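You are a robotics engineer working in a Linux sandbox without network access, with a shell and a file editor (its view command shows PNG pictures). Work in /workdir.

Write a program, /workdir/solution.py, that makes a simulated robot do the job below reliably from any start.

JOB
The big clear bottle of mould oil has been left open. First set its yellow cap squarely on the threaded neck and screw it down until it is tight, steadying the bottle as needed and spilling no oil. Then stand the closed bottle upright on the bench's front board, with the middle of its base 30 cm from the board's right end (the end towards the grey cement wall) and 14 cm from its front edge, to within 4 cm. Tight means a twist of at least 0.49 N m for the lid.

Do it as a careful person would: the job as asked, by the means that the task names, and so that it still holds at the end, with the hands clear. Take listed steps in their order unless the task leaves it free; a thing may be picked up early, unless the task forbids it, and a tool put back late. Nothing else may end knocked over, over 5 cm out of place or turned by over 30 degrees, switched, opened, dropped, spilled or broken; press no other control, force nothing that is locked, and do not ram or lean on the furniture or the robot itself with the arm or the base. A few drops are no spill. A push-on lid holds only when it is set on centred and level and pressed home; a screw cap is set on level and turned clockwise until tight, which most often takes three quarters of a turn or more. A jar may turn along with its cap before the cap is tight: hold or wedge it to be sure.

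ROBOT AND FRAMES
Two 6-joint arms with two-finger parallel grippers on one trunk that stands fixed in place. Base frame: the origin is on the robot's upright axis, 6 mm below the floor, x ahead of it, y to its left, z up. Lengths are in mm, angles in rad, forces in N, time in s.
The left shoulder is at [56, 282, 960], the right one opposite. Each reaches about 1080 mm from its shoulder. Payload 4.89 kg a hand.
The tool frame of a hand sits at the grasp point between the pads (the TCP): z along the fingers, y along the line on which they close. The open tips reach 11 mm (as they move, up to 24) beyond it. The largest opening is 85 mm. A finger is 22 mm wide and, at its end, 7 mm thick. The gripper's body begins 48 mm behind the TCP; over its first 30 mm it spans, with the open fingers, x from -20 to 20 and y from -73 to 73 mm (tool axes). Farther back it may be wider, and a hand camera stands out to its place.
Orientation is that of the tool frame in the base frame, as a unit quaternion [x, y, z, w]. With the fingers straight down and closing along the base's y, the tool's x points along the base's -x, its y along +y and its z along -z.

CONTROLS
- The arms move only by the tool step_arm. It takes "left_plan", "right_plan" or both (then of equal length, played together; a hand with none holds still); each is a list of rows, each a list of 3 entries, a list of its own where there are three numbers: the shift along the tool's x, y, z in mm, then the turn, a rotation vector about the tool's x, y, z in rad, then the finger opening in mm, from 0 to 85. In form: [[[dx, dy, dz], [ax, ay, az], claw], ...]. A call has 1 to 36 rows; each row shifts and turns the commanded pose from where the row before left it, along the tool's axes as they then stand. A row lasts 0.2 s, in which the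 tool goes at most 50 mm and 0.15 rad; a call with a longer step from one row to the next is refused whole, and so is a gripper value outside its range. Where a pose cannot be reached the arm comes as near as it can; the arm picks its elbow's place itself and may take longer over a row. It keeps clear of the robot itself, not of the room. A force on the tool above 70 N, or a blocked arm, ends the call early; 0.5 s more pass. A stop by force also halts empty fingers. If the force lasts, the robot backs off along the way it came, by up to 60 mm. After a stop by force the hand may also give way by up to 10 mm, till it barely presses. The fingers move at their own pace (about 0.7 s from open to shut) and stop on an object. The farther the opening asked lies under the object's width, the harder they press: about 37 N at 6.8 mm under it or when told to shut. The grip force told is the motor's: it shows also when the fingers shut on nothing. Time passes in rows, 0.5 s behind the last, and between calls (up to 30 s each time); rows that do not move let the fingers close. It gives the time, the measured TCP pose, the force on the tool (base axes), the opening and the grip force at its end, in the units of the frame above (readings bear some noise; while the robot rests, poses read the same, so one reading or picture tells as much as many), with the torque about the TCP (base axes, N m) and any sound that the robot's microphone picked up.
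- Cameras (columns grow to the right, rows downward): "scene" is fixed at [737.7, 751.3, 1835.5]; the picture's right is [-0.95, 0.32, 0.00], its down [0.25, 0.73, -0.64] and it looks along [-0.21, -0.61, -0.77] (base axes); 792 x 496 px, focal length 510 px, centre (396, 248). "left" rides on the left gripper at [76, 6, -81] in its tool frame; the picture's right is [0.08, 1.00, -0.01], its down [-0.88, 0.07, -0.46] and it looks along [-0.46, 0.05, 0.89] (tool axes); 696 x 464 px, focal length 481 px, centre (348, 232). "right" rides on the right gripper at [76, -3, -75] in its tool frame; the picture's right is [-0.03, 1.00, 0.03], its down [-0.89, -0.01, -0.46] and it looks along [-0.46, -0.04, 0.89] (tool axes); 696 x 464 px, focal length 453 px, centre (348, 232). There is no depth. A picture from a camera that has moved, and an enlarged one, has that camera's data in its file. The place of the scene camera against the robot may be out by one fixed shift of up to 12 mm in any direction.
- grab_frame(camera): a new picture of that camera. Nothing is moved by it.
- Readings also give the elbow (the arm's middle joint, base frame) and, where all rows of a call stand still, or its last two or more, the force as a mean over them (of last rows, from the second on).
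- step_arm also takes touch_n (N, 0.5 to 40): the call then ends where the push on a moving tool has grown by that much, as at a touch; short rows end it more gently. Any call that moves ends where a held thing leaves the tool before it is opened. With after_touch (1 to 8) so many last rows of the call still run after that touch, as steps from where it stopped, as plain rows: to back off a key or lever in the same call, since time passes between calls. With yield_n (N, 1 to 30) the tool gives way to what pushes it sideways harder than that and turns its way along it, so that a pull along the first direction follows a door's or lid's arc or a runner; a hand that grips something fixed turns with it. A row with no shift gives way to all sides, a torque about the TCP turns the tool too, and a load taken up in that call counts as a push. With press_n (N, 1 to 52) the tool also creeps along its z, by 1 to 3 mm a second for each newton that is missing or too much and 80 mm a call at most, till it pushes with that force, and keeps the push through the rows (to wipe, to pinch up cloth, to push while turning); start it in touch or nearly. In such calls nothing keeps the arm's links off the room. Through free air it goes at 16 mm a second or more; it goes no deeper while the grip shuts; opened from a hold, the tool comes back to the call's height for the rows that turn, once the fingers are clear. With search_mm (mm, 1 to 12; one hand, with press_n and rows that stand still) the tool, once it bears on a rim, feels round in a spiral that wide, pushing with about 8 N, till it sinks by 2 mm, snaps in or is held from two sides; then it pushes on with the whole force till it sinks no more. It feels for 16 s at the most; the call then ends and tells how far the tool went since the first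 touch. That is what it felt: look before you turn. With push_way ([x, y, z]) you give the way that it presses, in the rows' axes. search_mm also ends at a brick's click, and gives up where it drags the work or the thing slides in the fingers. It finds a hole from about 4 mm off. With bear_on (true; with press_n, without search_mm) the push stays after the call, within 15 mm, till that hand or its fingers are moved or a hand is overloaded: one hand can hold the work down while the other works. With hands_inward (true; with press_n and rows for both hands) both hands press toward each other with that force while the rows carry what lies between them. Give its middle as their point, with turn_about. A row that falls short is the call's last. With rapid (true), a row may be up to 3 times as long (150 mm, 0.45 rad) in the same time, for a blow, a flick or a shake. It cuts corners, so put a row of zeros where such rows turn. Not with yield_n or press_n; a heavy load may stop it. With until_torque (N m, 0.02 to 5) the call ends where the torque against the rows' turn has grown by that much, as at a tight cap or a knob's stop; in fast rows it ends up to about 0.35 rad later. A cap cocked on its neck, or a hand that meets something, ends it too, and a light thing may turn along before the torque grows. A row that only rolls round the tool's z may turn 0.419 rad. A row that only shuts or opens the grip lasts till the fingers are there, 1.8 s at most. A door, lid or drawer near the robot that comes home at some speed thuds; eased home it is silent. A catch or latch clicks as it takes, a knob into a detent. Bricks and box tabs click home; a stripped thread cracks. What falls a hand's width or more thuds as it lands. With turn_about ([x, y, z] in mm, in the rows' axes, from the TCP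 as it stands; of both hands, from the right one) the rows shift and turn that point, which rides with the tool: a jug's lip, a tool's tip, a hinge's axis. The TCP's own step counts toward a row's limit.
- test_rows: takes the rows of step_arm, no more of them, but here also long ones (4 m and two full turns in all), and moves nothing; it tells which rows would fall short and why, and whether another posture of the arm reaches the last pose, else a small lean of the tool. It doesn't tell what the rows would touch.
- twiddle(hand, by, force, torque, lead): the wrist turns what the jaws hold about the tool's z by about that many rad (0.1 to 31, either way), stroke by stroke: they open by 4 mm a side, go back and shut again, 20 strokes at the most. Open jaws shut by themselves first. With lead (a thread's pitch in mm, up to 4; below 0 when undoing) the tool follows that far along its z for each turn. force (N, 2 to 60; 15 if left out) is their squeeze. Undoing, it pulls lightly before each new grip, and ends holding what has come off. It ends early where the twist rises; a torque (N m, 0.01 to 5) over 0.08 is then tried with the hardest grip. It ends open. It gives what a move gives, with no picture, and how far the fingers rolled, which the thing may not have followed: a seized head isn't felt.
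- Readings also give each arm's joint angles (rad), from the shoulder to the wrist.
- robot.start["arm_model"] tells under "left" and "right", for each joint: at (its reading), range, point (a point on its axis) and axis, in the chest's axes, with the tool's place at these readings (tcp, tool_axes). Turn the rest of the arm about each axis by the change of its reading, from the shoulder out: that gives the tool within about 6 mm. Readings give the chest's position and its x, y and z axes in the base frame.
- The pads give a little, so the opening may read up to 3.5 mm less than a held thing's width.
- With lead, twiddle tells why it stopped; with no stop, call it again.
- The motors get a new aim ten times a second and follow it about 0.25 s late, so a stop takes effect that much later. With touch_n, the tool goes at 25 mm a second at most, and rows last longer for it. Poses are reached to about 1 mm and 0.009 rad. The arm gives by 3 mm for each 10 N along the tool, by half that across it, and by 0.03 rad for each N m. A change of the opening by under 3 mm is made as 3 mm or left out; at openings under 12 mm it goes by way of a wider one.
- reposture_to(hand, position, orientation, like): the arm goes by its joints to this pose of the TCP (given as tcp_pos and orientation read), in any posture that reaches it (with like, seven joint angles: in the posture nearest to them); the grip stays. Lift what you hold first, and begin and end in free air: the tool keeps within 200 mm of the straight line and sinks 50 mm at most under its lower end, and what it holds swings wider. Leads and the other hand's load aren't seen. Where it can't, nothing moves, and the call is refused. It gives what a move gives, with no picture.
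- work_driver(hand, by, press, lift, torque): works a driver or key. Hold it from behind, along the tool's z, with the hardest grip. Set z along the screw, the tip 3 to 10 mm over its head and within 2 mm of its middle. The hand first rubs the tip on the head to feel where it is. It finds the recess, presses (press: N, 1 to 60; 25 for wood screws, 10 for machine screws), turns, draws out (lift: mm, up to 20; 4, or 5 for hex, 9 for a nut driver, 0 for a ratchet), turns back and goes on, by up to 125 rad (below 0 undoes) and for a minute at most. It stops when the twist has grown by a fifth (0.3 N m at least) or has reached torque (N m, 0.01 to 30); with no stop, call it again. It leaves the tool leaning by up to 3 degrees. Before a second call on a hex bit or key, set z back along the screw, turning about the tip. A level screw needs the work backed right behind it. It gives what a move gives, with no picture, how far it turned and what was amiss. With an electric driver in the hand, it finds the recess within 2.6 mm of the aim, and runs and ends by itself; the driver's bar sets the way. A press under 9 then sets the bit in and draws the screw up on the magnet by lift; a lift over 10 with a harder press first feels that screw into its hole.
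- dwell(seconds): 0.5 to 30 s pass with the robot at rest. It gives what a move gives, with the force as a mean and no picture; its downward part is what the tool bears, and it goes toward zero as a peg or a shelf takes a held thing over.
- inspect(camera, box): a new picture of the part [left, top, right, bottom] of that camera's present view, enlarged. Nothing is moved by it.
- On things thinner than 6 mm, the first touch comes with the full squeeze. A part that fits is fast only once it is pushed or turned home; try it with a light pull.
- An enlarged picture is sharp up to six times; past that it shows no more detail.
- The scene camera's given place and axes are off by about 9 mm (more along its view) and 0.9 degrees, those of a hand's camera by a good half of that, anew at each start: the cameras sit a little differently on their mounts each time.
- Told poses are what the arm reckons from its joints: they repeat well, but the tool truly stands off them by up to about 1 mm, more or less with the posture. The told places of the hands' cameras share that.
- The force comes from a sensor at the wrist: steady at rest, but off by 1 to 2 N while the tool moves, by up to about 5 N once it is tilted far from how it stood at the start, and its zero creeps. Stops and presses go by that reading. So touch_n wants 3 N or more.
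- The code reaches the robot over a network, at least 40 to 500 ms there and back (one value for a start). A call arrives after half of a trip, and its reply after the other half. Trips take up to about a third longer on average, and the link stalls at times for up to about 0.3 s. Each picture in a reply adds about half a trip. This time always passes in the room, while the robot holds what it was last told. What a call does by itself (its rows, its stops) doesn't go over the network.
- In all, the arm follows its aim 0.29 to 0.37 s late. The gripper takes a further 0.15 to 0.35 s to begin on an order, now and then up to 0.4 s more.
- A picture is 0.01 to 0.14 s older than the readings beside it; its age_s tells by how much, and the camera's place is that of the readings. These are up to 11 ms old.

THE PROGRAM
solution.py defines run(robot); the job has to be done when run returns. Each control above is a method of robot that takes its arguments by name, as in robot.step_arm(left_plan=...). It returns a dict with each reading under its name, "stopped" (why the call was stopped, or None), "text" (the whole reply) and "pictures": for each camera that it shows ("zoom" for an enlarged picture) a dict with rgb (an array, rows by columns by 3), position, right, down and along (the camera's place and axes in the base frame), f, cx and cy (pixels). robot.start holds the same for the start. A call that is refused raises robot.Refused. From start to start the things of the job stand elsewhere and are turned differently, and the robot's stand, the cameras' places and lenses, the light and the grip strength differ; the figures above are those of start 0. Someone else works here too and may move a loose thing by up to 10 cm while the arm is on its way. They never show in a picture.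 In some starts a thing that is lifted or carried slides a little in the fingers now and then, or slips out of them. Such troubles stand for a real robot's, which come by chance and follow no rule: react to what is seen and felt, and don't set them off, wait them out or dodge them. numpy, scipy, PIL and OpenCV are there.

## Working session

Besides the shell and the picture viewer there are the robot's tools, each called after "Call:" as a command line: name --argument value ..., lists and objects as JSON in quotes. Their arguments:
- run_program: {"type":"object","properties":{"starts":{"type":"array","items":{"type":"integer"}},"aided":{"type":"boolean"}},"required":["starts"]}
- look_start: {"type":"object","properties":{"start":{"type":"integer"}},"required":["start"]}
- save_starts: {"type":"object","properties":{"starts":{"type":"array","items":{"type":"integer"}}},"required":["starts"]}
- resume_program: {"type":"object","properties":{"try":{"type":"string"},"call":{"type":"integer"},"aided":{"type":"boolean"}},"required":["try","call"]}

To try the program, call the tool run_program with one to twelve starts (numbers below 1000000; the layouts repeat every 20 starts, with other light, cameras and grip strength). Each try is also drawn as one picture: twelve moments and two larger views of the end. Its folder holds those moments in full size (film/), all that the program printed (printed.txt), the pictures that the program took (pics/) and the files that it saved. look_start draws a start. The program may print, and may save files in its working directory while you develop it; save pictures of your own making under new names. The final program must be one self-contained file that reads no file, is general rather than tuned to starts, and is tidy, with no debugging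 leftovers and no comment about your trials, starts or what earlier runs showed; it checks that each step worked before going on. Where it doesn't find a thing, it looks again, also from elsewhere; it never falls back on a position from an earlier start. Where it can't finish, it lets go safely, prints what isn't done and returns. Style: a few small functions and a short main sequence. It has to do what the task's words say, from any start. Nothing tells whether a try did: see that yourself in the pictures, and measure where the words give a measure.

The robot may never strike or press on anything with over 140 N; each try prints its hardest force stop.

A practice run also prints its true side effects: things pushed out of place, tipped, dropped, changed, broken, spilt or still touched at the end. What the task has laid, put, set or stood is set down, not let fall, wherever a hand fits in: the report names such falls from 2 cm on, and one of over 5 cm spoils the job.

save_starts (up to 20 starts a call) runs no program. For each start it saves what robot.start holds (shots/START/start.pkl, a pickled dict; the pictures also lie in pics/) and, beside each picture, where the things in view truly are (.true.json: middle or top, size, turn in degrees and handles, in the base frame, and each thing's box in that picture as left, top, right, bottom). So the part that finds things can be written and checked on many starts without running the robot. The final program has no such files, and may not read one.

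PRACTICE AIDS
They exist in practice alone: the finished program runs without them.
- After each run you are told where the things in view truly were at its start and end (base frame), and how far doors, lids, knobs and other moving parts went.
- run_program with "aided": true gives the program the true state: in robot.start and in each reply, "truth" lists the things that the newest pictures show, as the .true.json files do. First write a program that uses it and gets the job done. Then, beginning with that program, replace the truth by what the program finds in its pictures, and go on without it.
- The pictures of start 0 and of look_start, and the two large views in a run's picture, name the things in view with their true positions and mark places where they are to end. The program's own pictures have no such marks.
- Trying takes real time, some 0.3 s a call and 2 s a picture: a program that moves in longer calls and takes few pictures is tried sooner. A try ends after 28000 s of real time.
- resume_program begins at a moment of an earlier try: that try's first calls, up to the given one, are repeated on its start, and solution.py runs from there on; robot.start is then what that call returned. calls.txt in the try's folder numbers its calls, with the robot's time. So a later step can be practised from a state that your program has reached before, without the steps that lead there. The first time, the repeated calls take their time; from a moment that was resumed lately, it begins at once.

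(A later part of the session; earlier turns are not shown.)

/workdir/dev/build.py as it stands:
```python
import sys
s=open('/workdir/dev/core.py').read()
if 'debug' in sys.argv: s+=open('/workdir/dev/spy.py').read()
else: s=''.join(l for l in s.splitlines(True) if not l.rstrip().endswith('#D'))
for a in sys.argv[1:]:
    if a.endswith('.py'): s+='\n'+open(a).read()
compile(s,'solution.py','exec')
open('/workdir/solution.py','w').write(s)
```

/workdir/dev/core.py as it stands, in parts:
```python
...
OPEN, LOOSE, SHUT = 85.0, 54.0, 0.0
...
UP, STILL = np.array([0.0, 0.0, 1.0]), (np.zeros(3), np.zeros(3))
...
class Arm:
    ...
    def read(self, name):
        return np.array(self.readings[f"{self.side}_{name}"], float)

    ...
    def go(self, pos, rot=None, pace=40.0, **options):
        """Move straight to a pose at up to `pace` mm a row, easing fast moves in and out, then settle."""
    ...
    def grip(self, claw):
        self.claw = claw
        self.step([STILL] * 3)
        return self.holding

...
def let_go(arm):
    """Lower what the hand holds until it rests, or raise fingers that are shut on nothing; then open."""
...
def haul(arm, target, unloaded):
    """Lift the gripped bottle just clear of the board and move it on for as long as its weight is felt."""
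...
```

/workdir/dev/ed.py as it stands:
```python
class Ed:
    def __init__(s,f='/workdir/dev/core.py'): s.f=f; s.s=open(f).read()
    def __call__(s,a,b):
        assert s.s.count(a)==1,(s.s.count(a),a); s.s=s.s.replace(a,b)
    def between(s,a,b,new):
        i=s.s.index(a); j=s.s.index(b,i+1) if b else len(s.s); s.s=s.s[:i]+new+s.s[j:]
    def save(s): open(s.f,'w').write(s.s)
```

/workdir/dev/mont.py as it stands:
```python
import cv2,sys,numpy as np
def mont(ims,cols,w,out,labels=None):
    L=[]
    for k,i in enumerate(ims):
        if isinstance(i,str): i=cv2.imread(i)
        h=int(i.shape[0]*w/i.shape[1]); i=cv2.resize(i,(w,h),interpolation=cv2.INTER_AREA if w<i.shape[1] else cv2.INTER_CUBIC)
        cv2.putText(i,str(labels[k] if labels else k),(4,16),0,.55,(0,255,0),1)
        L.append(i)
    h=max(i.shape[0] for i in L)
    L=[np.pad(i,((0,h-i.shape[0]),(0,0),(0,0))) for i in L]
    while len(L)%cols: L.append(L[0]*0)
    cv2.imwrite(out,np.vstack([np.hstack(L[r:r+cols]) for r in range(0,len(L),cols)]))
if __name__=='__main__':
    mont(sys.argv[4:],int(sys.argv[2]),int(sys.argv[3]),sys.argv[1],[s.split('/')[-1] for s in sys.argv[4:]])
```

View /workdir/dev/b.png

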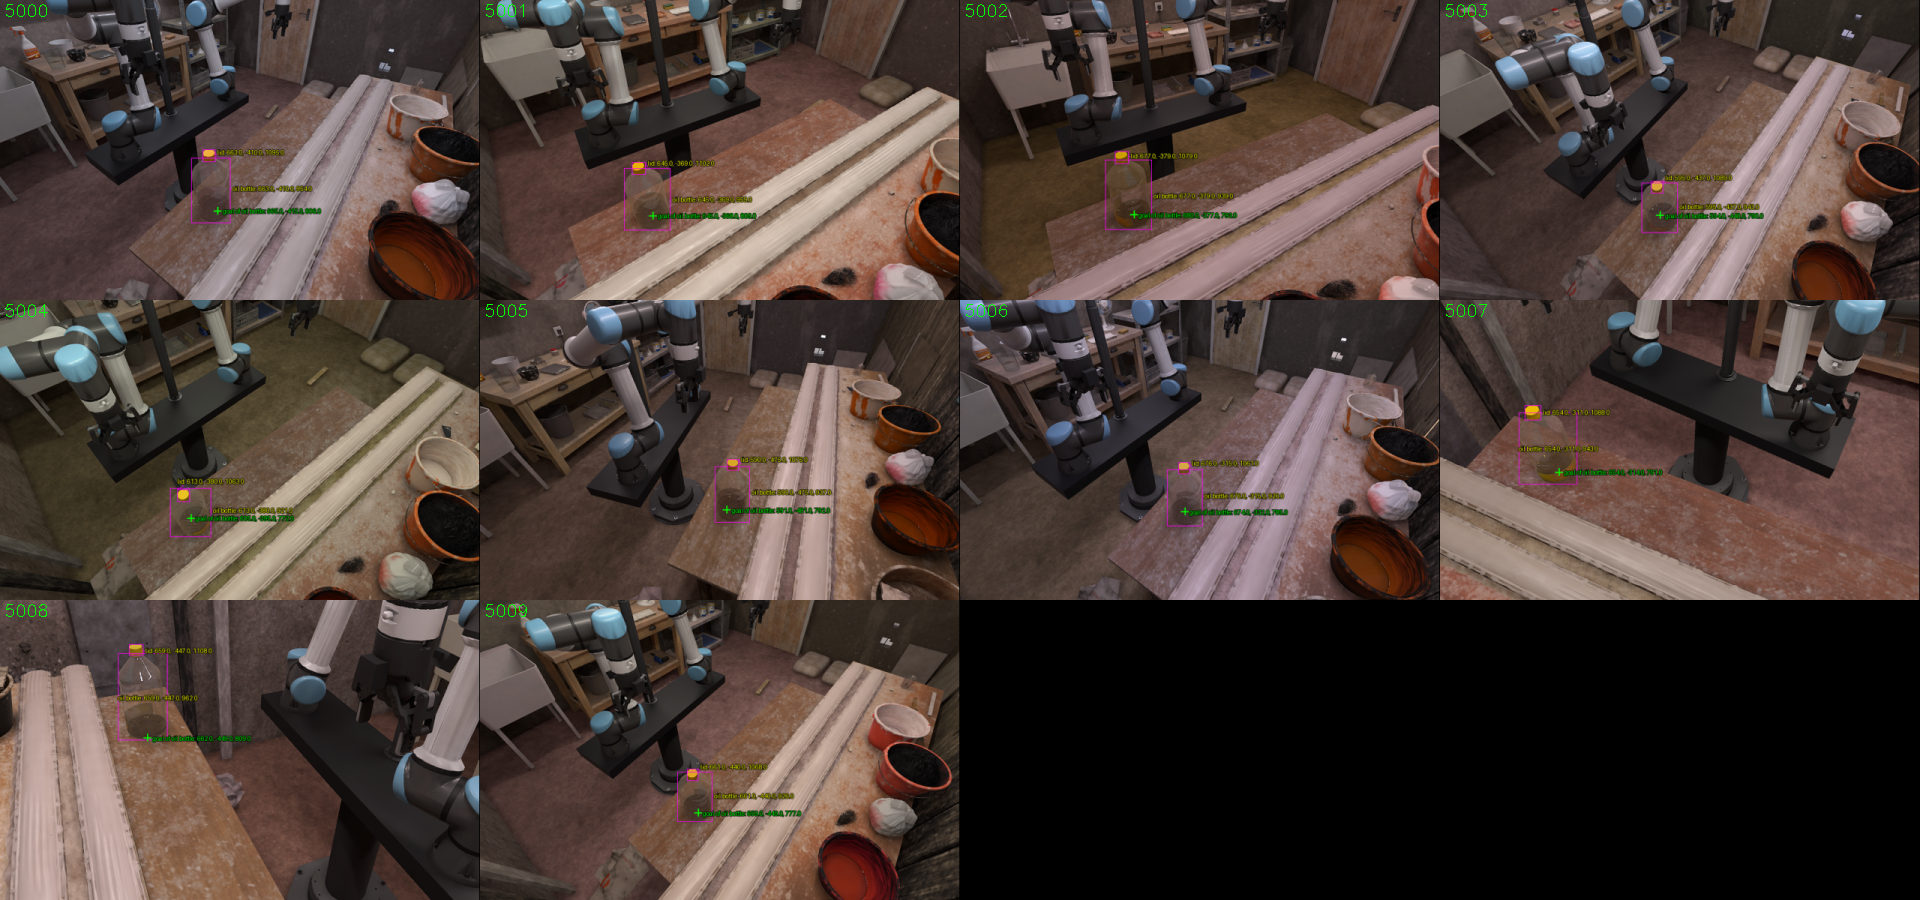

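View /workdir/runs/033_start5009/film.png

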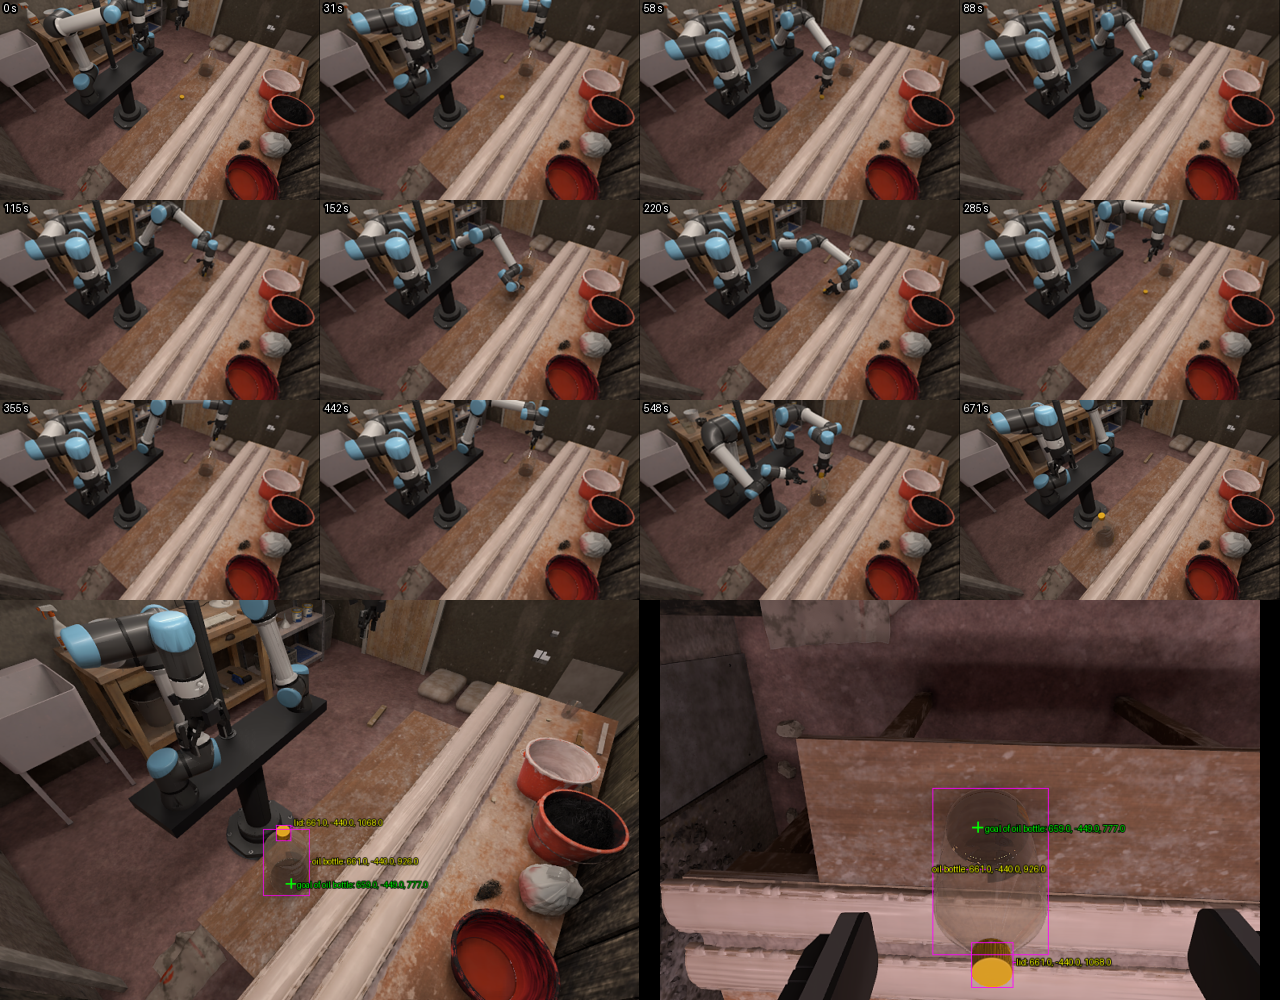

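```bash
cd /workdir/dev && python3 - <<'E'
import glob,cv2
from mont import mont
ims=[];lab=[]
for r,idx in (('033_start5006',(16,17,18,19,20)),('032_start4017',(16,17,18,19,20)),('032_start4010',(16,17,18,19,20)),('033_start5005',(14,15,16,17,23)),('032_start4013',(13,14,15,16,22)),('033_start5003',(23,24,25,26,27))):
    P=[p for p in sorted(glob.glob(f'/workdir/runs/{r}/pics/*.png')) if '/000_' not in p]
    for i in idx: ims.append(P[i]);lab.append(r[-4:]+' '+P[i].split('/')[-1][:-4])
mont(ims,5,360,'b.png',lab)
E
```

```text
(no output)
```

View /workdir/dev/b.png

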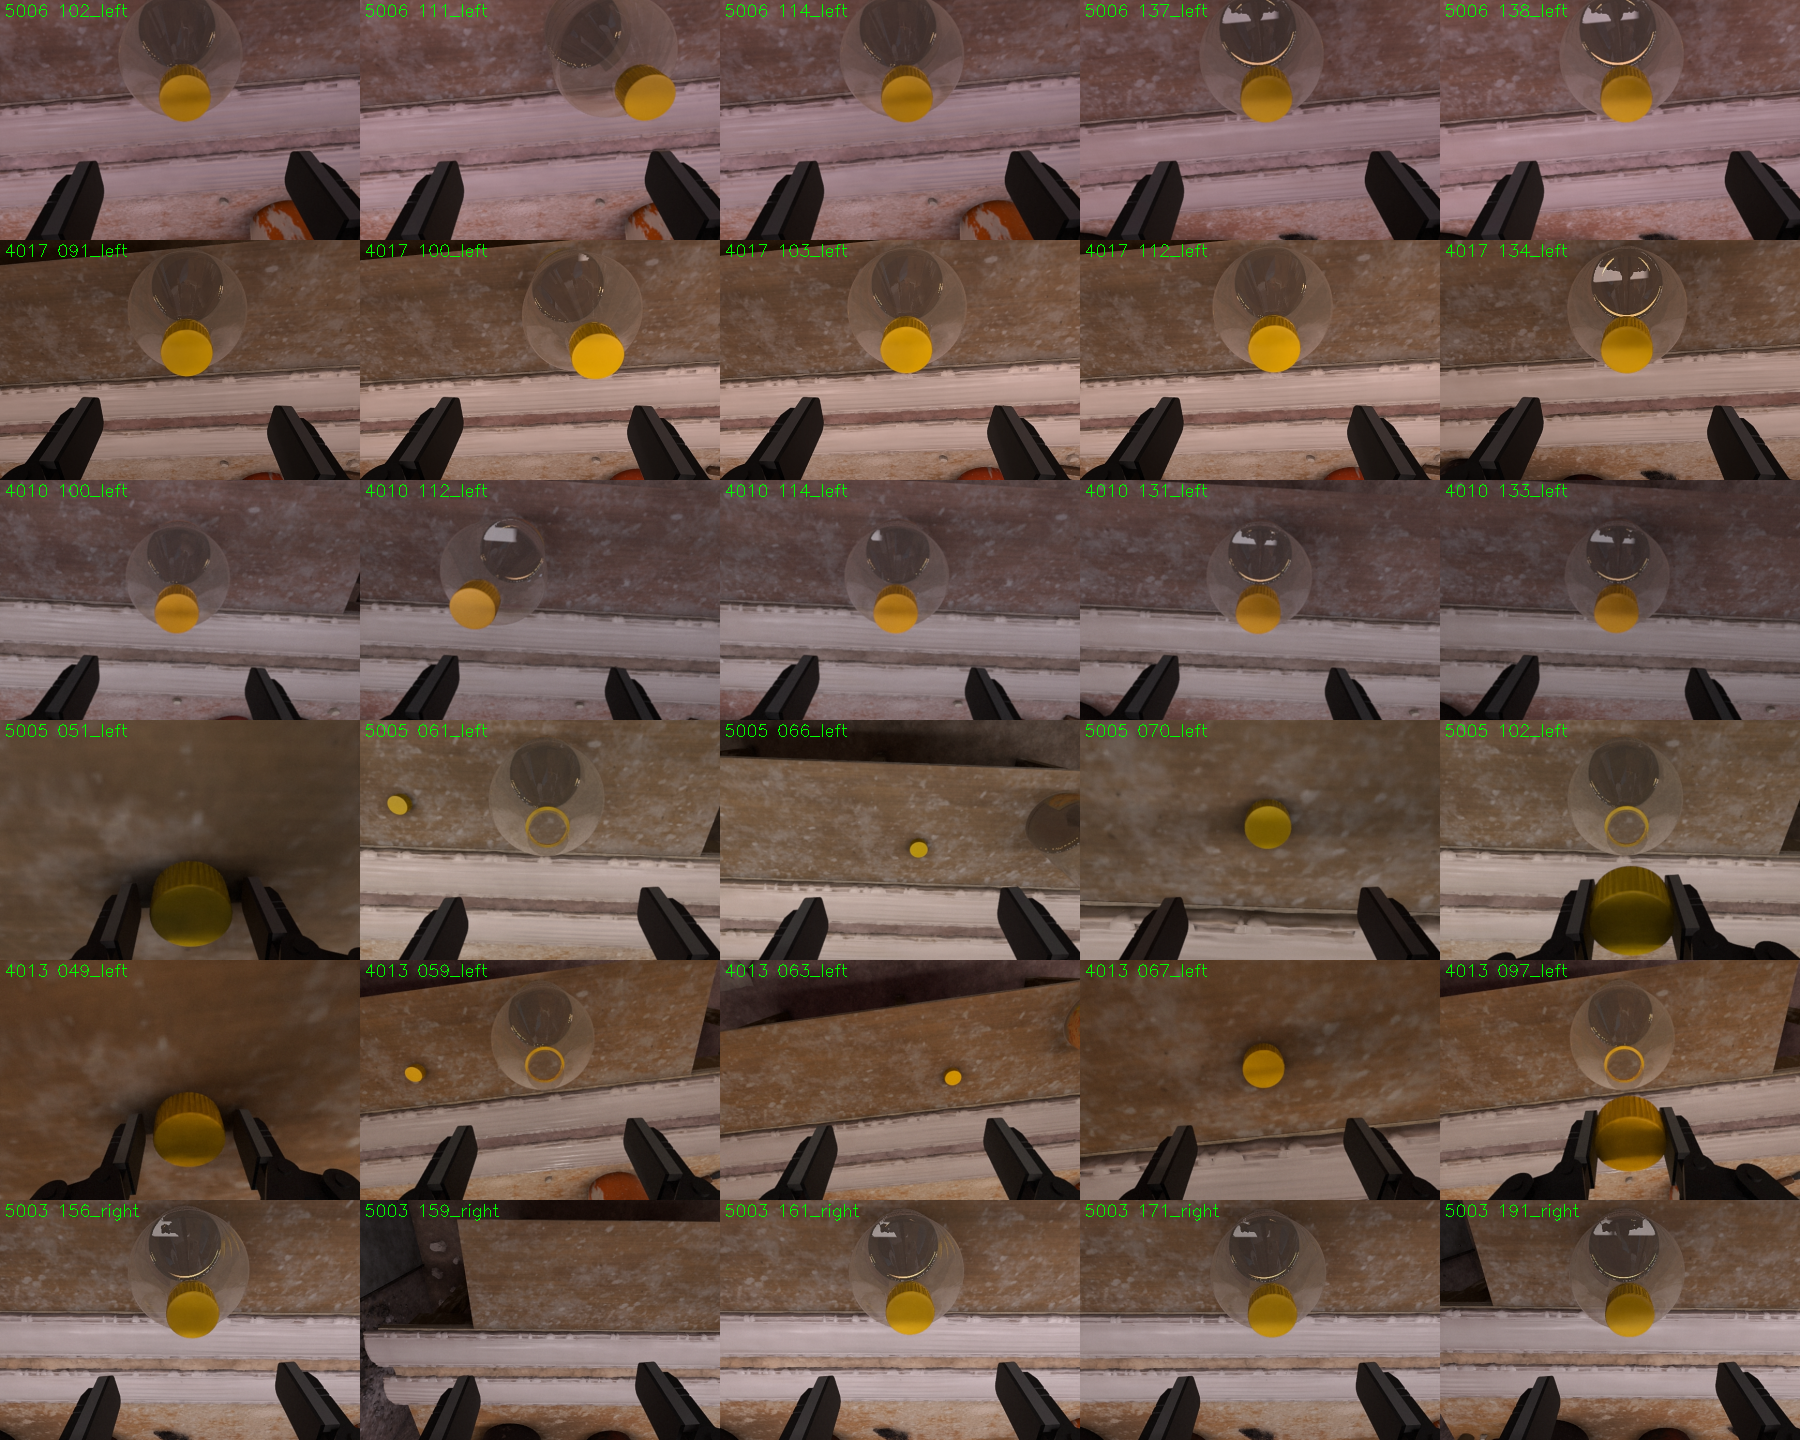

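View /workdir/dev/a.png

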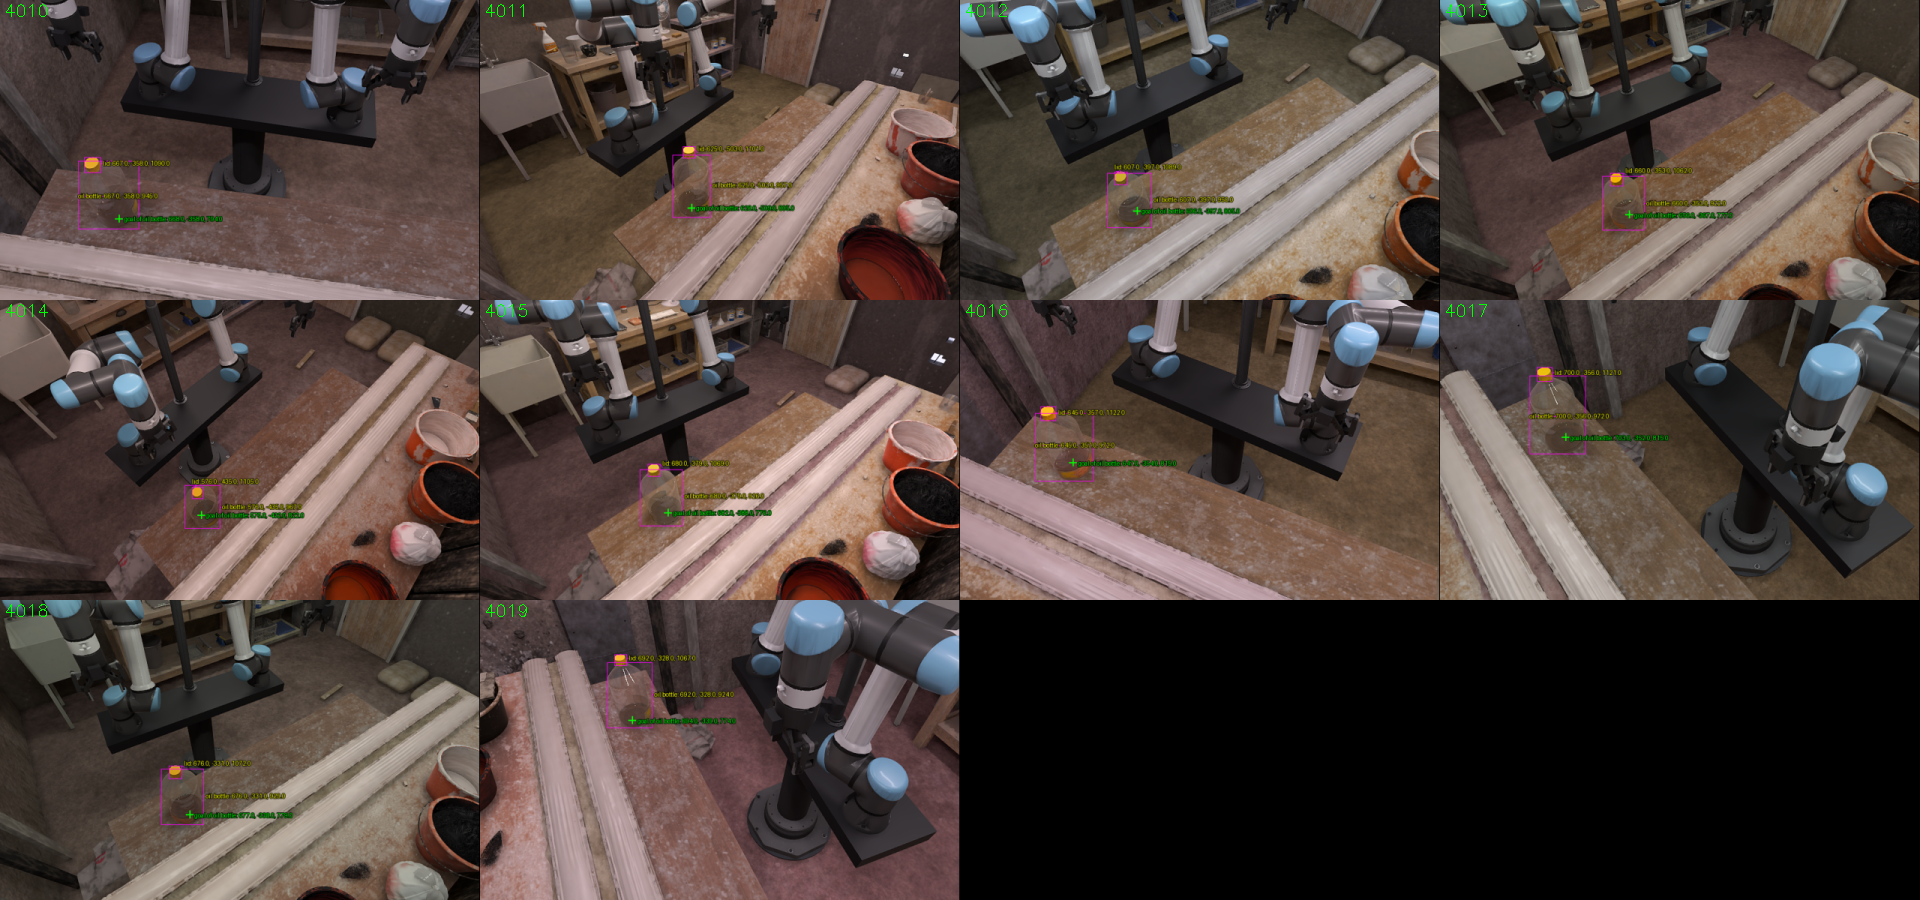

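```bash
cd /workdir && awk '{printf "%s:%s%s ", $1, $2, ($4=="grab_frame"?"G":"")}' runs/033_start5006/calls.txt | tr ' ' '\n' | sed -n 66,92p | tr '\n' ' '; echo; awk '{printf "%s:%s%s ", $1, $2, ($4=="grab_frame"?"G":"")}' runs/033_start5003/calls.txt | tr ' ' '\n' | sed -n 120,140p | tr '\n' ' '; cat > solution.py <<'E'
def run(robot):
    s = robot.start
    print({k: s[k] for k in s if k.endswith(("torque","width","tcp_pos","ft_force"))}, s["stopped"])
    r = robot.grab_frame(camera="left")
    print([ (t['name'], t.get('centre'), t.get('yaw'), t.get('tilt')) for t in r.get("truth", [])][:3])
E
```

```text
66:189.8 67:191.7 68:193.9 69:201.9 70:203.7 71:206.5 72:208.8 73:216.0 74:216.3G 75:218.4 76:218.7G 77:224.0 78:226.6 79:229.0 80:232.4 81:234.1 82:236.3 83:238.5 84:238.8G 85:241.3 86:241.6G 87:246.9 88:249.1 89:251.5 90:254.9 91:258.3 92:261.6 
120:353.8 121:358.9 122:359.4G 123:365.8 124:366.2G 125:373.1 126:373.5G 127:379.2 128:381.9 129:384.3 130:386.3 131:387.8 132:390.0 133:392.0 134:393.9 135:394.3G 136:399.7 137:402.2 138:404.6 139:408.1 140:411.6 
```

Call:
resume_program --try "033_start5009" --call 179 --aided true

```text
start 5009: the program ran to its end; ended at 539 s after 1 calls; force stops 0; side effects: oil bottle is still touched; oil bottle/cap is still touched; picture: runs/034_start5009/film.png
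truly, at the start (base frame, mm): oil bottle middle [718.0, 483.0, 926.0], turned 178.0 degrees; right of the front board top [656.0, -478.0, 777.0], turned -94.0 degrees
truly, at the end (base frame, mm): oil bottle middle [672.0, 0.0, 926.0], turned 162.0 degrees; right of the front board top [656.0, -478.0, 777.0], turned -94.0 degrees; lid middle [672.0, 0.0, 1068.0], turned 31.0 degrees; front cornice mould middle [898.0, 143.0, 792.0], turned -94.0 degrees
{'left_tcp_pos': [673.1, -0.6, 1079.6], 'left_ft_force': [-0.3, -4.1, -1.6], 'left_ft_torque': [-0.02, 0.59, 0.74], 'left_grip_width': 39.2, 'right_tcp_pos': [668.5, -3.2, 1049.5], 'right_ft_force': [1.8, 5.1, 21.9], 'right_ft_torque': [-0.09, -0.38, -0.79], 'right_grip_width': 56.0} None
[('oil bottle', [672.0, 0.0, 926.0], 162.0, 0), ('right of the front board', None, -94.0, None), ('lid', [672.0, 0.0, 1068.0], 31.0, 0)]
```

Call:
resume_program --try "033_start5009" --call 180 --aided true

```text
start 5009: the program ran to its end; ended at 541 s after 1 calls; force stops 0; side effects: oil bottle is still touched; oil bottle/cap is still touched; picture: runs/035_start5009/film.png
truly, at the start (base frame, mm): oil bottle middle [718.0, 483.0, 926.0], turned 178.0 degrees; right of the front board top [656.0, -478.0, 777.0], turned -94.0 degrees
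truly, at the end (base frame, mm): oil bottle middle [672.0, 0.0, 926.0], turned 161.0 degrees; right of the front board top [656.0, -478.0, 777.0], turned -94.0 degrees; lid middle [672.0, 0.0, 1068.0], turned 29.0 degrees; front cornice mould middle [898.0, 143.0, 792.0], turned -94.0 degrees
{'left_tcp_pos': [673.0, -0.7, 1079.6], 'left_ft_force': [-1.1, -3.8, -1.6], 'left_ft_torque': [-0.01, 0.34, 0.86], 'left_grip_width': 39.2, 'right_tcp_pos': [668.5, -3.0, 1049.9], 'right_ft_force': [2.7, 5.9, 23.2], 'right_ft_torque': [-0.03, -0.3, -0.76], 'right_grip_width': 55.3} None
[('oil bottle', [672.0, 0.0, 926.0], 161.0, 0), ('right of the front board', None, -94.0, None), ('lid', [672.0, 0.0, 1068.0], 29.0, 0)]
```

Call:
resume_program --try "033_start5006" --call 80 --aided true

```text
start 5006: the program ran to its end; ended at 233 s after 1 calls; force stops 0; side effects: oil bottle/cap is still touched; picture: runs/036_start5006/film.png
truly, at the start (base frame, mm): oil bottle middle [662.0, 469.0, 926.0], turned -117.0 degrees; right of the front board top [676.0, -361.0, 785.0], turned -87.0 degrees
truly, at the end (base frame, mm): oil bottle middle [658.0, 431.0, 928.0], turned -170.0 degrees; right of the front board top [676.0, -361.0, 785.0], turned -87.0 degrees; lid middle [659.0, 427.0, 1063.0], turned -126.0 degrees; front cornice mould middle [841.0, 284.0, 801.0], turned -87.0 degrees
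{'left_tcp_pos': [657.0, 426.1, 1090.1], 'left_ft_force': [-0.5, 1.2, -0.1], 'left_ft_torque': [0.15, -0.03, 0.0], 'left_grip_width': 37.7, 'right_tcp_pos': [490.0, -540.0, 1236.8], 'right_ft_force': [0.4, 0.1, -0.1], 'right_ft_torque': [-0.03, 0.03, 0.0], 'right_grip_width': 85.3} None
[('oil bottle', [658.0, 431.0, 928.0], -170.0, 2), ('right of the front board', None, -87.0, None), ('lid', [659.0, 427.0, 1063.0], -126.0, 2)]
```

Call:
resume_program --try "033_start5003" --call 130 --aided true

```text
start 5003: the program ran to its end; ended at 387 s after 1 calls; force stops 0; side effects: oil bottle/cap is still touched; picture: runs/037_start5003/film.png
truly, at the start (base frame, mm): oil bottle middle [689.0, 474.0, 943.0], turned 11.0 degrees; right of the front board top [591.0, -470.0, 790.0], turned -96.0 degrees
truly, at the end (base frame, mm): oil bottle middle [628.0, -13.0, 944.0], turned -10.0 degrees; right of the front board top [591.0, -470.0, 790.0], turned -96.0 degrees; lid middle [628.0, -14.0, 1090.0], turned 156.0 degrees; front cornice mould middle [860.0, 159.0, 806.0], turned -96.0 degrees
{'left_tcp_pos': [429.6, 429.5, 1282.0], 'left_ft_force': [-0.4, -0.1, -0.5], 'left_ft_torque': [-0.01, -0.08, 0.03], 'left_grip_width': 84.9, 'right_tcp_pos': [628.0, -14.3, 1119.8], 'right_ft_force': [-0.2, 0.4, -2.0], 'right_ft_torque': [-0.16, -0.04, 0.02], 'right_grip_width': 40.3} stopped in row 5 (right hand): the force on the tool changed by as much as was asked; the commanded pose now lies on the row's line, as far along as the tool got
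[('oil bottle', [628.0, -13.0, 944.0], -10.0, 1), ('right of the front board', None, -96.0, None), ('lid', [628.0, -14.0, 1090.0], 156.0, 1)]
```

```bash
cd /workdir && for r in 032_start4010 032_start4017; do awk '{printf "%s:%s%s ", $1, $2, ($4=="grab_frame"?"G":"")}' runs/$r/calls.txt | tr ' ' '\n' | sed -n 62,94p | tr '\n' ' '; echo; done
```

```text
62:169.6 63:171.2 64:173.9 65:179.1 66:180.7 67:182.7 68:190.5 69:192.1 70:194.4 71:196.6 72:203.6 73:203.8G 74:205.7 75:205.9G 76:211.0 77:213.2 78:215.4 79:218.6 80:221.8 81:225.0 82:226.3 83:228.5 84:230.5 85:230.7G 86:233.0 87:233.2G 88:238.4 89:240.6 90:242.8 91:246.0 92:249.2 93:252.4 94:255.7 
62:171.8 63:173.4 64:176.1 65:178.4 66:185.3 67:185.4G 68:185.9G 69:191.1 70:193.1 71:195.3 72:198.2 73:199.6 74:201.7 75:203.7 76:203.9G 77:206.0 78:206.2G 79:211.3 80:213.7 81:215.9 82:218.1 83:219.5 84:221.5 85:223.6 86:223.8G 87:228.9 88:231.3 89:233.6 90:236.8 91:240.3 92:243.5 93:246.8 94:250.0 
```

Call:
resume_program --try "033_start5006" --call 81 --aided true

```text
start 5006: the program ran to its end; ended at 235 s after 1 calls; force stops 0; side effects: oil bottle/cap is still touched; picture: runs/038_start5006/film.png
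truly, at the start (base frame, mm): oil bottle middle [662.0, 469.0, 926.0], turned -117.0 degrees; right of the front board top [676.0, -361.0, 785.0], turned -87.0 degrees
truly, at the end (base frame, mm): oil bottle middle [658.0, 431.0, 928.0], turned -170.0 degrees; right of the front board top [676.0, -361.0, 785.0], turned -87.0 degrees; lid middle [659.0, 427.0, 1063.0], turned -126.0 degrees; front cornice mould middle [841.0, 284.0, 801.0], turned -87.0 degrees
{'left_tcp_pos': [656.9, 426.4, 1090.1], 'left_ft_force': [-0.3, 0.5, -1.8], 'left_ft_torque': [-0.01, -0.03, 0.01], 'left_grip_width': 37.7, 'right_tcp_pos': [490.0, -540.1, 1236.8], 'right_ft_force': [0.7, -0.1, 0.2], 'right_ft_torque': [0.0, 0.07, 0.0], 'right_grip_width': 85.3} stopped in row 4 (left hand): the force on the tool changed by as much as was asked; the commanded pose now lies on the row's line, as far along as the tool got
[('oil bottle', [658.0, 431.0, 928.0], -170.0, 2), ('right of the front board', None, -87.0, None), ('lid', [659.0, 427.0, 1063.0], -126.0, 2)]
```

Call:
resume_program --try "033_start5006" --call 82 --aided true

```text
start 5006: the program ran to its end; ended at 237 s after 1 calls; force stops 0; side effects: the hand isn't clear of oil bottle/cap; picture: runs/039_start5006/film.png
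truly, at the start (base frame, mm): oil bottle middle [662.0, 469.0, 926.0], turned -117.0 degrees; right of the front board top [676.0, -361.0, 785.0], turned -87.0 degrees
truly, at the end (base frame, mm): oil bottle middle [659.0, 503.0, 926.0], turned -170.0 degrees; right of the front board top [676.0, -361.0, 785.0], turned -87.0 degrees; lid middle [659.0, 503.0, 1062.0], turned -125.0 degrees; front cornice mould middle [841.0, 284.0, 801.0], turned -87.0 degrees
{'left_tcp_pos': [656.6, 426.0, 1090.1], 'left_ft_force': [-0.3, -0.1, -0.1], 'left_ft_torque': [0.02, -0.04, 0.01], 'left_grip_width': 85.3, 'right_tcp_pos': [490.0, -540.0, 1236.8], 'right_ft_force': [0.4, 0.1, 0.1], 'right_ft_torque': [-0.03, 0.04, 0.0], 'right_grip_width': 85.3} None
[('oil bottle', [659.0, 503.0, 926.0], -170.0, 0), ('right of the front board', None, -87.0, None), ('lid', [659.0, 503.0, 1062.0], -125.0, 0)]
```

Call:
resume_program --try "033_start5006" --call 83 --aided true

```text
start 5006: the program ran to its end; ended at 239 s after 1 calls; force stops 0; side effects: none; picture: runs/040_start5006/film.png
truly, at the start (base frame, mm): oil bottle middle [662.0, 469.0, 926.0], turned -117.0 degrees; right of the front board top [676.0, -361.0, 785.0], turned -87.0 degrees
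truly, at the end (base frame, mm): oil bottle middle [659.0, 503.0, 926.0], turned -170.0 degrees; right of the front board top [676.0, -361.0, 785.0], turned -87.0 degrees; lid middle [659.0, 503.0, 1062.0], turned -125.0 degrees; front cornice mould middle [841.0, 284.0, 801.0], turned -87.0 degrees
{'left_tcp_pos': [656.6, 426.0, 1157.1], 'left_ft_force': [-0.2, -0.1, -0.5], 'left_ft_torque': [0.0, -0.02, -0.01], 'left_grip_width': 85.3, 'right_tcp_pos': [490.0, -540.0, 1236.8], 'right_ft_force': [0.3, 0.3, -0.1], 'right_ft_torque': [-0.06, 0.02, 0.0], 'right_grip_width': 85.3} None
[('oil bottle', [659.0, 503.0, 926.0], -170.0, 0), ('right of the front board', None, -87.0, None), ('lid', [659.0, 503.0, 1062.0], -125.0, 0)]
```

```bash
cd /workdir && ls -la dev/final_v3.py && cat > solution.py <<'E'
def run(robot):
    def show(r):
        g = robot.grab_frame(camera="left")
        print(r["clock"], r["left_tcp_pos"], r["left_ft_force"], r["left_ft_torque"], r["left_grip_width"], r["left_finger_force"], [l for l in r["text"].split("\n") if "heard" in l],
              [(t['name'][:3], t.get('centre'), t.get('tilt')) for t in g.get("truth", []) if t['name'][:3] in ("oil", "lid")])
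    for claw in (33, 37, 41, 45, 49, 54, 60, 70, 85):
        show(robot.step_arm(left_plan=[[[0,0,0],[0,0,0],claw]]*2))
E
```

```text
-rw-r--r-- 1 agent agent 30037 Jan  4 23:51 dev/final_v3.py
```

Call:
resume_program --try "033_start5006" --call 81 --aided true

```text
start 5006: the program ran to its end; ended at 254 s after 18 calls; force stops 0; side effects: the hand isn't clear of oil bottle/cap; picture: runs/041_start5006/film.png
truly, at the start (base frame, mm): oil bottle middle [662.0, 469.0, 926.0], turned -117.0 degrees; right of the front board top [676.0, -361.0, 785.0], turned -87.0 degrees
truly, at the end (base frame, mm): oil bottle middle [657.0, 444.0, 926.0], turned -170.0 degrees; right of the front board top [676.0, -361.0, 785.0], turned -87.0 degrees; lid middle [657.0, 444.0, 1062.0], turned -125.0 degrees; front cornice mould middle [841.0, 284.0, 801.0], turned -87.0 degrees
235.5 [657.0, 426.4, 1090.1] [-0.2, 0.2, -2.7] [-0.03, -0.01, 0.0] 37.7 19.2 [] [('oil', [658.0, 431.0, 928.0], 2), ('lid', [659.0, 427.0, 1063.0], 2)]
238.0 [656.0, 426.0, 1089.9] [-0.1, 0.5, 0.4] [0.01, -0.01, 0.02] 37.7 0.7 [] [('oil', [657.0, 435.0, 929.0], 3), ('lid', [658.0, 427.0, 1064.0], 3)]
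239.9 [656.0, 426.1, 1089.8] [-0.1, 0.4, -0.1] [-0.01, -0.01, 0.01] 41.5 0.4 [] [('oil', [657.0, 436.0, 928.0], 3), ('lid', [658.0, 429.0, 1063.0], 3)]
242.3 [656.0, 426.1, 1089.7] [-0.1, 0.6, -0.1] [-0.03, 0.01, 0.0] 45.6 0.4 [] [('oil', [657.0, 437.0, 928.0], 2), ('lid', [658.0, 431.0, 1063.0], 2)]
244.2 [656.1, 426.2, 1089.4] [0.3, -0.1, -0.6] [0.02, 0.05, 0.0] 49.6 0.1 [] [('oil', [657.0, 438.0, 928.0], 2), ('lid', [658.0, 433.0, 1063.0], 2)]
246.3 [656.5, 425.8, 1089.7] [-0.4, 0.4, -0.4] [-0.03, -0.04, 0.0] 54.7 0.0 [] [('oil', [657.0, 439.0, 928.0], 2), ('lid', [658.0, 435.0, 1063.0], 2)]
248.8 [656.5, 426.0, 1090.2] [-0.3, 0.4, 0.5] [0.01, -0.03, -0.01] 60.9 0.0 [] [('oil', [657.0, 442.0, 927.0], 1), ('lid', [657.0, 439.0, 1062.0], 1)]
251.2 [656.5, 426.0, 1090.1] [0.0, -0.1, 0.3] [0.0, 0.0, -0.01] 70.7 0.0 [] [('oil', [657.0, 444.0, 926.0], 0), ('lid', [657.0, 444.0, 1062.0], 0)]
253.7 [656.5, 426.0, 1090.1] [-0.3, 0.0, -0.1] [-0.01, -0.04, -0.01] 85.3 0.2 [] [('oil', [657.0, 444.0, 926.0], 0), ('lid', [657.0, 444.0, 1062.0], 0)]
```

```bash
cd /workdir && cat > dev/probe.py <<'E'
import sys
open('/workdir/solution.py','w').write('''
def run(robot):
    def show(r):
        g = robot.grab_frame(camera="left")
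        print(r["clock"], r["left_tcp_pos"], r["left_ft_force"], r["left_grip_width"], r["left_finger_force"], [l for l in r["text"].split("\\n") if "heard" in l],
              [(t['name'][:3], t.get('centre'), t.get('tilt')) for t in g.get("truth", []) if t['name'][:3] in ("oil", "lid")])
    w = robot.start["left_grip_width"]
    show(robot.start)
    for claws in %s:
        show(robot.step_arm(left_plan=[[[0,0,0],[0,0,0],claw] for claw in claws]))
''' % sys.argv[1])
E
python3 dev/probe.py "[[85]*3,[85]*3]"
```

```text
(no output)
```

Call:
resume_program --try "033_start5006" --call 81 --aided true

```text
start 5006: the program ran to its end; ended at 239 s after 5 calls; force stops 0; side effects: none; picture: runs/042_start5006/film.png
truly, at the start (base frame, mm): oil bottle middle [662.0, 469.0, 926.0], turned -117.0 degrees; right of the front board top [676.0, -361.0, 785.0], turned -87.0 degrees
truly, at the end (base frame, mm): oil bottle middle [658.0, 511.0, 926.0], turned -170.0 degrees; right of the front board top [676.0, -361.0, 785.0], turned -87.0 degrees; lid middle [658.0, 511.0, 1062.0], turned -125.0 degrees; front cornice mould middle [841.0, 284.0, 801.0], turned -87.0 degrees
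234.1 [656.9, 426.4, 1090.1] [-0.3, 0.5, -1.8] 37.7 37.2 [] [('oil', [658.0, 431.0, 928.0], 2), ('lid', [659.0, 427.0, 1063.0], 2)]
236.8 [656.6, 426.1, 1090.2] [-0.2, 0.0, 0.8] 85.3 0.1 [] [('oil', [658.0, 511.0, 926.0], 0), ('lid', [658.0, 511.0, 1062.0], 0)]
238.9 [656.6, 426.1, 1090.2] [-0.2, 0.1, 0.4] 85.3 0.0 [] [('oil', [658.0, 511.0, 926.0], 0), ('lid', [658.0, 511.0, 1062.0], 0)]
```

Call:
resume_program --try "032_start4010" --call 82 --aided true

```text
start 4010: the program ran to its end; ended at 231 s after 5 calls; force stops 0; side effects: the hand isn't clear of oil bottle/cap; picture: runs/043_start4010/film.png
truly, at the start (base frame, mm): oil bottle middle [649.0, 494.0, 945.0], turned -63.0 degrees; right of the front board top [670.0, -388.0, 794.0], turned -88.0 degrees
truly, at the end (base frame, mm): oil bottle middle [642.0, 298.0, 945.0], turned -112.0 degrees; right of the front board top [670.0, -388.0, 794.0], turned -88.0 degrees; lid middle [642.0, 298.0, 1090.0], turned -150.0 degrees; front cornice mould middle [844.0, 274.0, 810.0], turned -88.0 degrees
226.3 [642.2, 356.2, 1118.5] [0.7, 1.0, 0.9] 40.0 41.6 [] [('oil', [641.0, 355.0, 946.0], 1), ('lid', [642.0, 356.0, 1091.0], 1)]
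228.6 [642.7, 355.2, 1118.9] [0.1, 1.0, 0.1] 85.2 0.1 [] [('oil', [642.0, 298.0, 945.0], 0), ('lid', [642.0, 298.0, 1090.0], 0)]
230.4 [642.7, 355.2, 1118.7] [0.1, 0.7, -0.1] 85.2 0.2 [] [('oil', [642.0, 298.0, 945.0], 0), ('lid', [642.0, 298.0, 1090.0], 0)]
```

Call:
resume_program --try "032_start4017" --call 73 --aided true

```text
start 4017: the program ran to its end; ended at 204 s after 5 calls; force stops 0; side effects: the hand isn't clear of oil bottle/cap; picture: runs/044_start4017/film.png
truly, at the start (base frame, mm): oil bottle middle [528.0, 489.0, 972.0], turned -9.0 degrees; right of the front board top [706.0, -383.0, 815.0], turned -83.0 degrees
truly, at the end (base frame, mm): oil bottle middle [542.0, 492.0, 972.0], turned -15.0 degrees; right of the front board top [706.0, -383.0, 815.0], turned -83.0 degrees; lid middle [542.0, 492.0, 1122.0], turned -158.0 degrees
199.6 [538.3, 451.5, 1150.2] [0.5, 0.6, -2.0] 41.5 42.6 [] [('oil', [541.0, 453.0, 972.0], 1), ('lid', [542.0, 451.0, 1123.0], 1)]
201.9 [538.3, 451.4, 1150.5] [0.5, 0.5, -0.7] 85.2 0.2 [] [('oil', [542.0, 492.0, 972.0], 0), ('lid', [542.0, 492.0, 1122.0], 0)]
203.6 [538.3, 451.4, 1150.6] [0.2, 0.6, -0.7] 85.2 0.2 [] [('oil', [542.0, 492.0, 972.0], 0), ('lid', [542.0, 492.0, 1122.0], 0)]
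```

```bash
cd /workdir && python3 dev/probe.py "[[w+4]*3,[w+12]*3,[w+26]*3,[85]*3,[85]*3]"
```

```text
(no output)
```

Call:
resume_program --try "033_start5006" --call 81 --aided true

```text
start 5006: the program ran to its end; ended at 247 s after 11 calls; force stops 0; side effects: the hand isn't clear of oil bottle/cap; picture: runs/045_start5006/film.png
truly, at the start (base frame, mm): oil bottle middle [662.0, 469.0, 926.0], turned -117.0 degrees; right of the front board top [676.0, -361.0, 785.0], turned -87.0 degrees
truly, at the end (base frame, mm): oil bottle middle [657.0, 440.0, 926.0], turned -170.0 degrees; right of the front board top [676.0, -361.0, 785.0], turned -87.0 degrees; lid middle [657.0, 440.0, 1062.0], turned -126.0 degrees; front cornice mould middle [841.0, 284.0, 801.0], turned -87.0 degrees
234.1 [656.9, 426.4, 1090.1] [-0.3, 0.5, -1.8] 37.7 37.2 [] [('oil', [658.0, 431.0, 928.0], 2), ('lid', [659.0, 427.0, 1063.0], 2)]
236.7 [656.0, 425.8, 1090.1] [0.0, 0.6, 0.2] 42.2 0.0 [] [('oil', [657.0, 434.0, 928.0], 2), ('lid', [658.0, 429.0, 1063.0], 2)]
239.1 [655.9, 425.9, 1090.0] [-0.3, 0.6, 0.0] 50.0 0.1 [] [('oil', [657.0, 436.0, 927.0], 1), ('lid', [658.0, 433.0, 1063.0], 1)]
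241.6 [656.0, 425.9, 1090.0] [-0.3, 0.3, 0.1] 63.9 0.0 [] [('oil', [657.0, 440.0, 926.0], 0), ('lid', [657.0, 440.0, 1062.0], 0)]
244.0 [656.0, 425.9, 1090.0] [0.1, 0.4, -0.1] 85.3 0.0 [] [('oil', [657.0, 440.0, 926.0], 0), ('lid', [657.0, 440.0, 1062.0], 0)]
246.1 [656.0, 425.9, 1090.0] [-0.1, 0.2, 0.7] 85.3 0.2 [] [('oil', [657.0, 440.0, 926.0], 0), ('lid', [657.0, 440.0, 1062.0], 0)]
```

Call:
resume_program --try "032_start4010" --call 82 --aided true

```text
start 4010: the program ran to its end; ended at 237 s after 11 calls; force stops 0; side effects: the hand isn't clear of oil bottle/cap; picture: runs/046_start4010/film.png
truly, at the start (base frame, mm): oil bottle middle [649.0, 494.0, 945.0], turned -63.0 degrees; right of the front board top [670.0, -388.0, 794.0], turned -88.0 degrees
truly, at the end (base frame, mm): oil bottle middle [641.0, 341.0, 945.0], turned -109.0 degrees; right of the front board top [670.0, -388.0, 794.0], turned -88.0 degrees; lid middle [641.0, 341.0, 1090.0], turned -148.0 degrees; front cornice mould middle [844.0, 274.0, 810.0], turned -88.0 degrees
226.3 [642.2, 356.2, 1118.5] [0.7, 1.0, 0.9] 40.0 41.6 [] [('oil', [641.0, 355.0, 946.0], 1), ('lid', [642.0, 356.0, 1091.0], 1)]
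228.4 [642.5, 355.4, 1118.5] [0.2, 0.5, -0.9] 44.5 0.1 [] [('oil', [642.0, 349.0, 946.0], 1), ('lid', [642.0, 353.0, 1091.0], 1)]
230.5 [642.4, 355.2, 1118.7] [-0.2, 0.3, 0.2] 52.8 0.4 [] [('oil', [641.0, 345.0, 947.0], 2), ('lid', [642.0, 349.0, 1091.0], 2)]
232.7 [642.4, 355.3, 1118.6] [-0.1, 0.8, -0.1] 66.8 0.0 [] [('oil', [641.0, 341.0, 945.0], 0), ('lid', [641.0, 341.0, 1090.0], 0)]
234.9 [642.4, 355.3, 1118.6] [-0.2, 0.8, -0.3] 85.2 0.0 [] [('oil', [641.0, 341.0, 945.0], 0), ('lid', [641.0, 341.0, 1090.0], 0)]
236.7 [642.4, 355.3, 1118.6] [-0.3, 1.0, -0.3] 85.2 0.1 [] [('oil', [641.0, 341.0, 945.0], 0), ('lid', [641.0, 341.0, 1090.0], 0)]
```

Call:
resume_program --try "032_start4017" --call 73 --aided true

```text
start 4017: the program ran to its end; ended at 210 s after 11 calls; force stops 0; side effects: the hand isn't clear of oil bottle/cap; picture: runs/047_start4017/film.png
truly, at the start (base frame, mm): oil bottle middle [528.0, 489.0, 972.0], turned -9.0 degrees; right of the front board top [706.0, -383.0, 815.0], turned -83.0 degrees
truly, at the end (base frame, mm): oil bottle middle [540.0, 460.0, 972.0], turned -17.0 degrees; right of the front board top [706.0, -383.0, 815.0], turned -83.0 degrees; lid middle [540.0, 460.0, 1122.0], turned -160.0 degrees
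199.6 [538.3, 451.5, 1150.2] [0.5, 0.6, -2.0] 41.5 42.6 [] [('oil', [541.0, 453.0, 972.0], 1), ('lid', [542.0, 451.0, 1123.0], 1)]
201.5 [538.3, 451.6, 1150.2] [0.2, 0.8, -1.1] 45.1 0.7 [] [('oil', [541.0, 457.0, 973.0], 1), ('lid', [542.0, 453.0, 1123.0], 1)]
203.6 [538.3, 451.7, 1150.1] [0.3, 0.8, -0.8] 53.2 0.3 [] [('oil', [541.0, 459.0, 972.0], 1), ('lid', [541.0, 457.0, 1122.0], 1)]
205.8 [538.3, 451.7, 1150.1] [0.3, 0.5, -0.5] 67.2 0.0 [] [('oil', [540.0, 460.0, 972.0], 0), ('lid', [540.0, 460.0, 1122.0], 0)]
208.2 [538.3, 451.7, 1150.1] [0.1, 0.4, -0.6] 85.2 0.1 [] [('oil', [540.0, 460.0, 972.0], 0), ('lid', [540.0, 460.0, 1122.0], 0)]
210.0 [538.3, 451.7, 1150.1] [0.5, 0.1, -0.7] 85.2 0.0 [] [('oil', [540.0, 460.0, 972.0], 0), ('lid', [540.0, 460.0, 1122.0], 0)]
```

```bash
cd /workdir && python3 - <<'E'
import sys; sys.path.insert(0,'dev')
from ed import Ed
e=Ed()
e.between('def let_go(arm):','def haul(','''def let_go(arm):
    """Lower what the hand holds until it rests, and open by degrees so that it settles between the fingers.

    Fingers that are shut on nothing are raised before they open.
    """
    width = float(arm.read("grip_width"))
    if arm.holding:
        arm.go(arm.pos - 400 * UP, pace=1, touch_n=4)
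        for gap in 4, 12, 26:
            arm.grip(min(width + gap, OPEN))
    elif width < 10:
        arm.go(arm.pos + 20 * UP, pace=4)
    arm.grip(OPEN)


''')
e.save()
E
python3 dev/build.py debug
```

```text
(no output)
```

Call:
resume_program --try "033_start5009" --call 50 --aided true

```text
start 5009: the program ran to its end; ended at 697 s after 192 calls; force stops 0; side effects: none; picture: runs/048_start5009/film.png
truly, at the start (base frame, mm): oil bottle middle [718.0, 483.0, 926.0], turned 178.0 degrees; right of the front board top [656.0, -478.0, 777.0], turned -94.0 degrees
truly, at the end (base frame, mm): oil bottle middle [718.0, 483.0, 926.0], turned 178.0 degrees; right of the front board top [656.0, -478.0, 777.0], turned -94.0 degrees; front cornice mould middle [898.0, 143.0, 792.0], turned -94.0 degrees; lid middle [828.0, 310.0, 787.0], turned 98.0 degrees; back cornice mould middle [1053.0, 132.0, 792.0], turned -94.0 degrees; plaster chip middle [1168.0, 350.0, 782.0], turned 98.0 degrees
Not done: the cap is not tight and the bottle is not at its place, because the cap could not be laid open side down.
```

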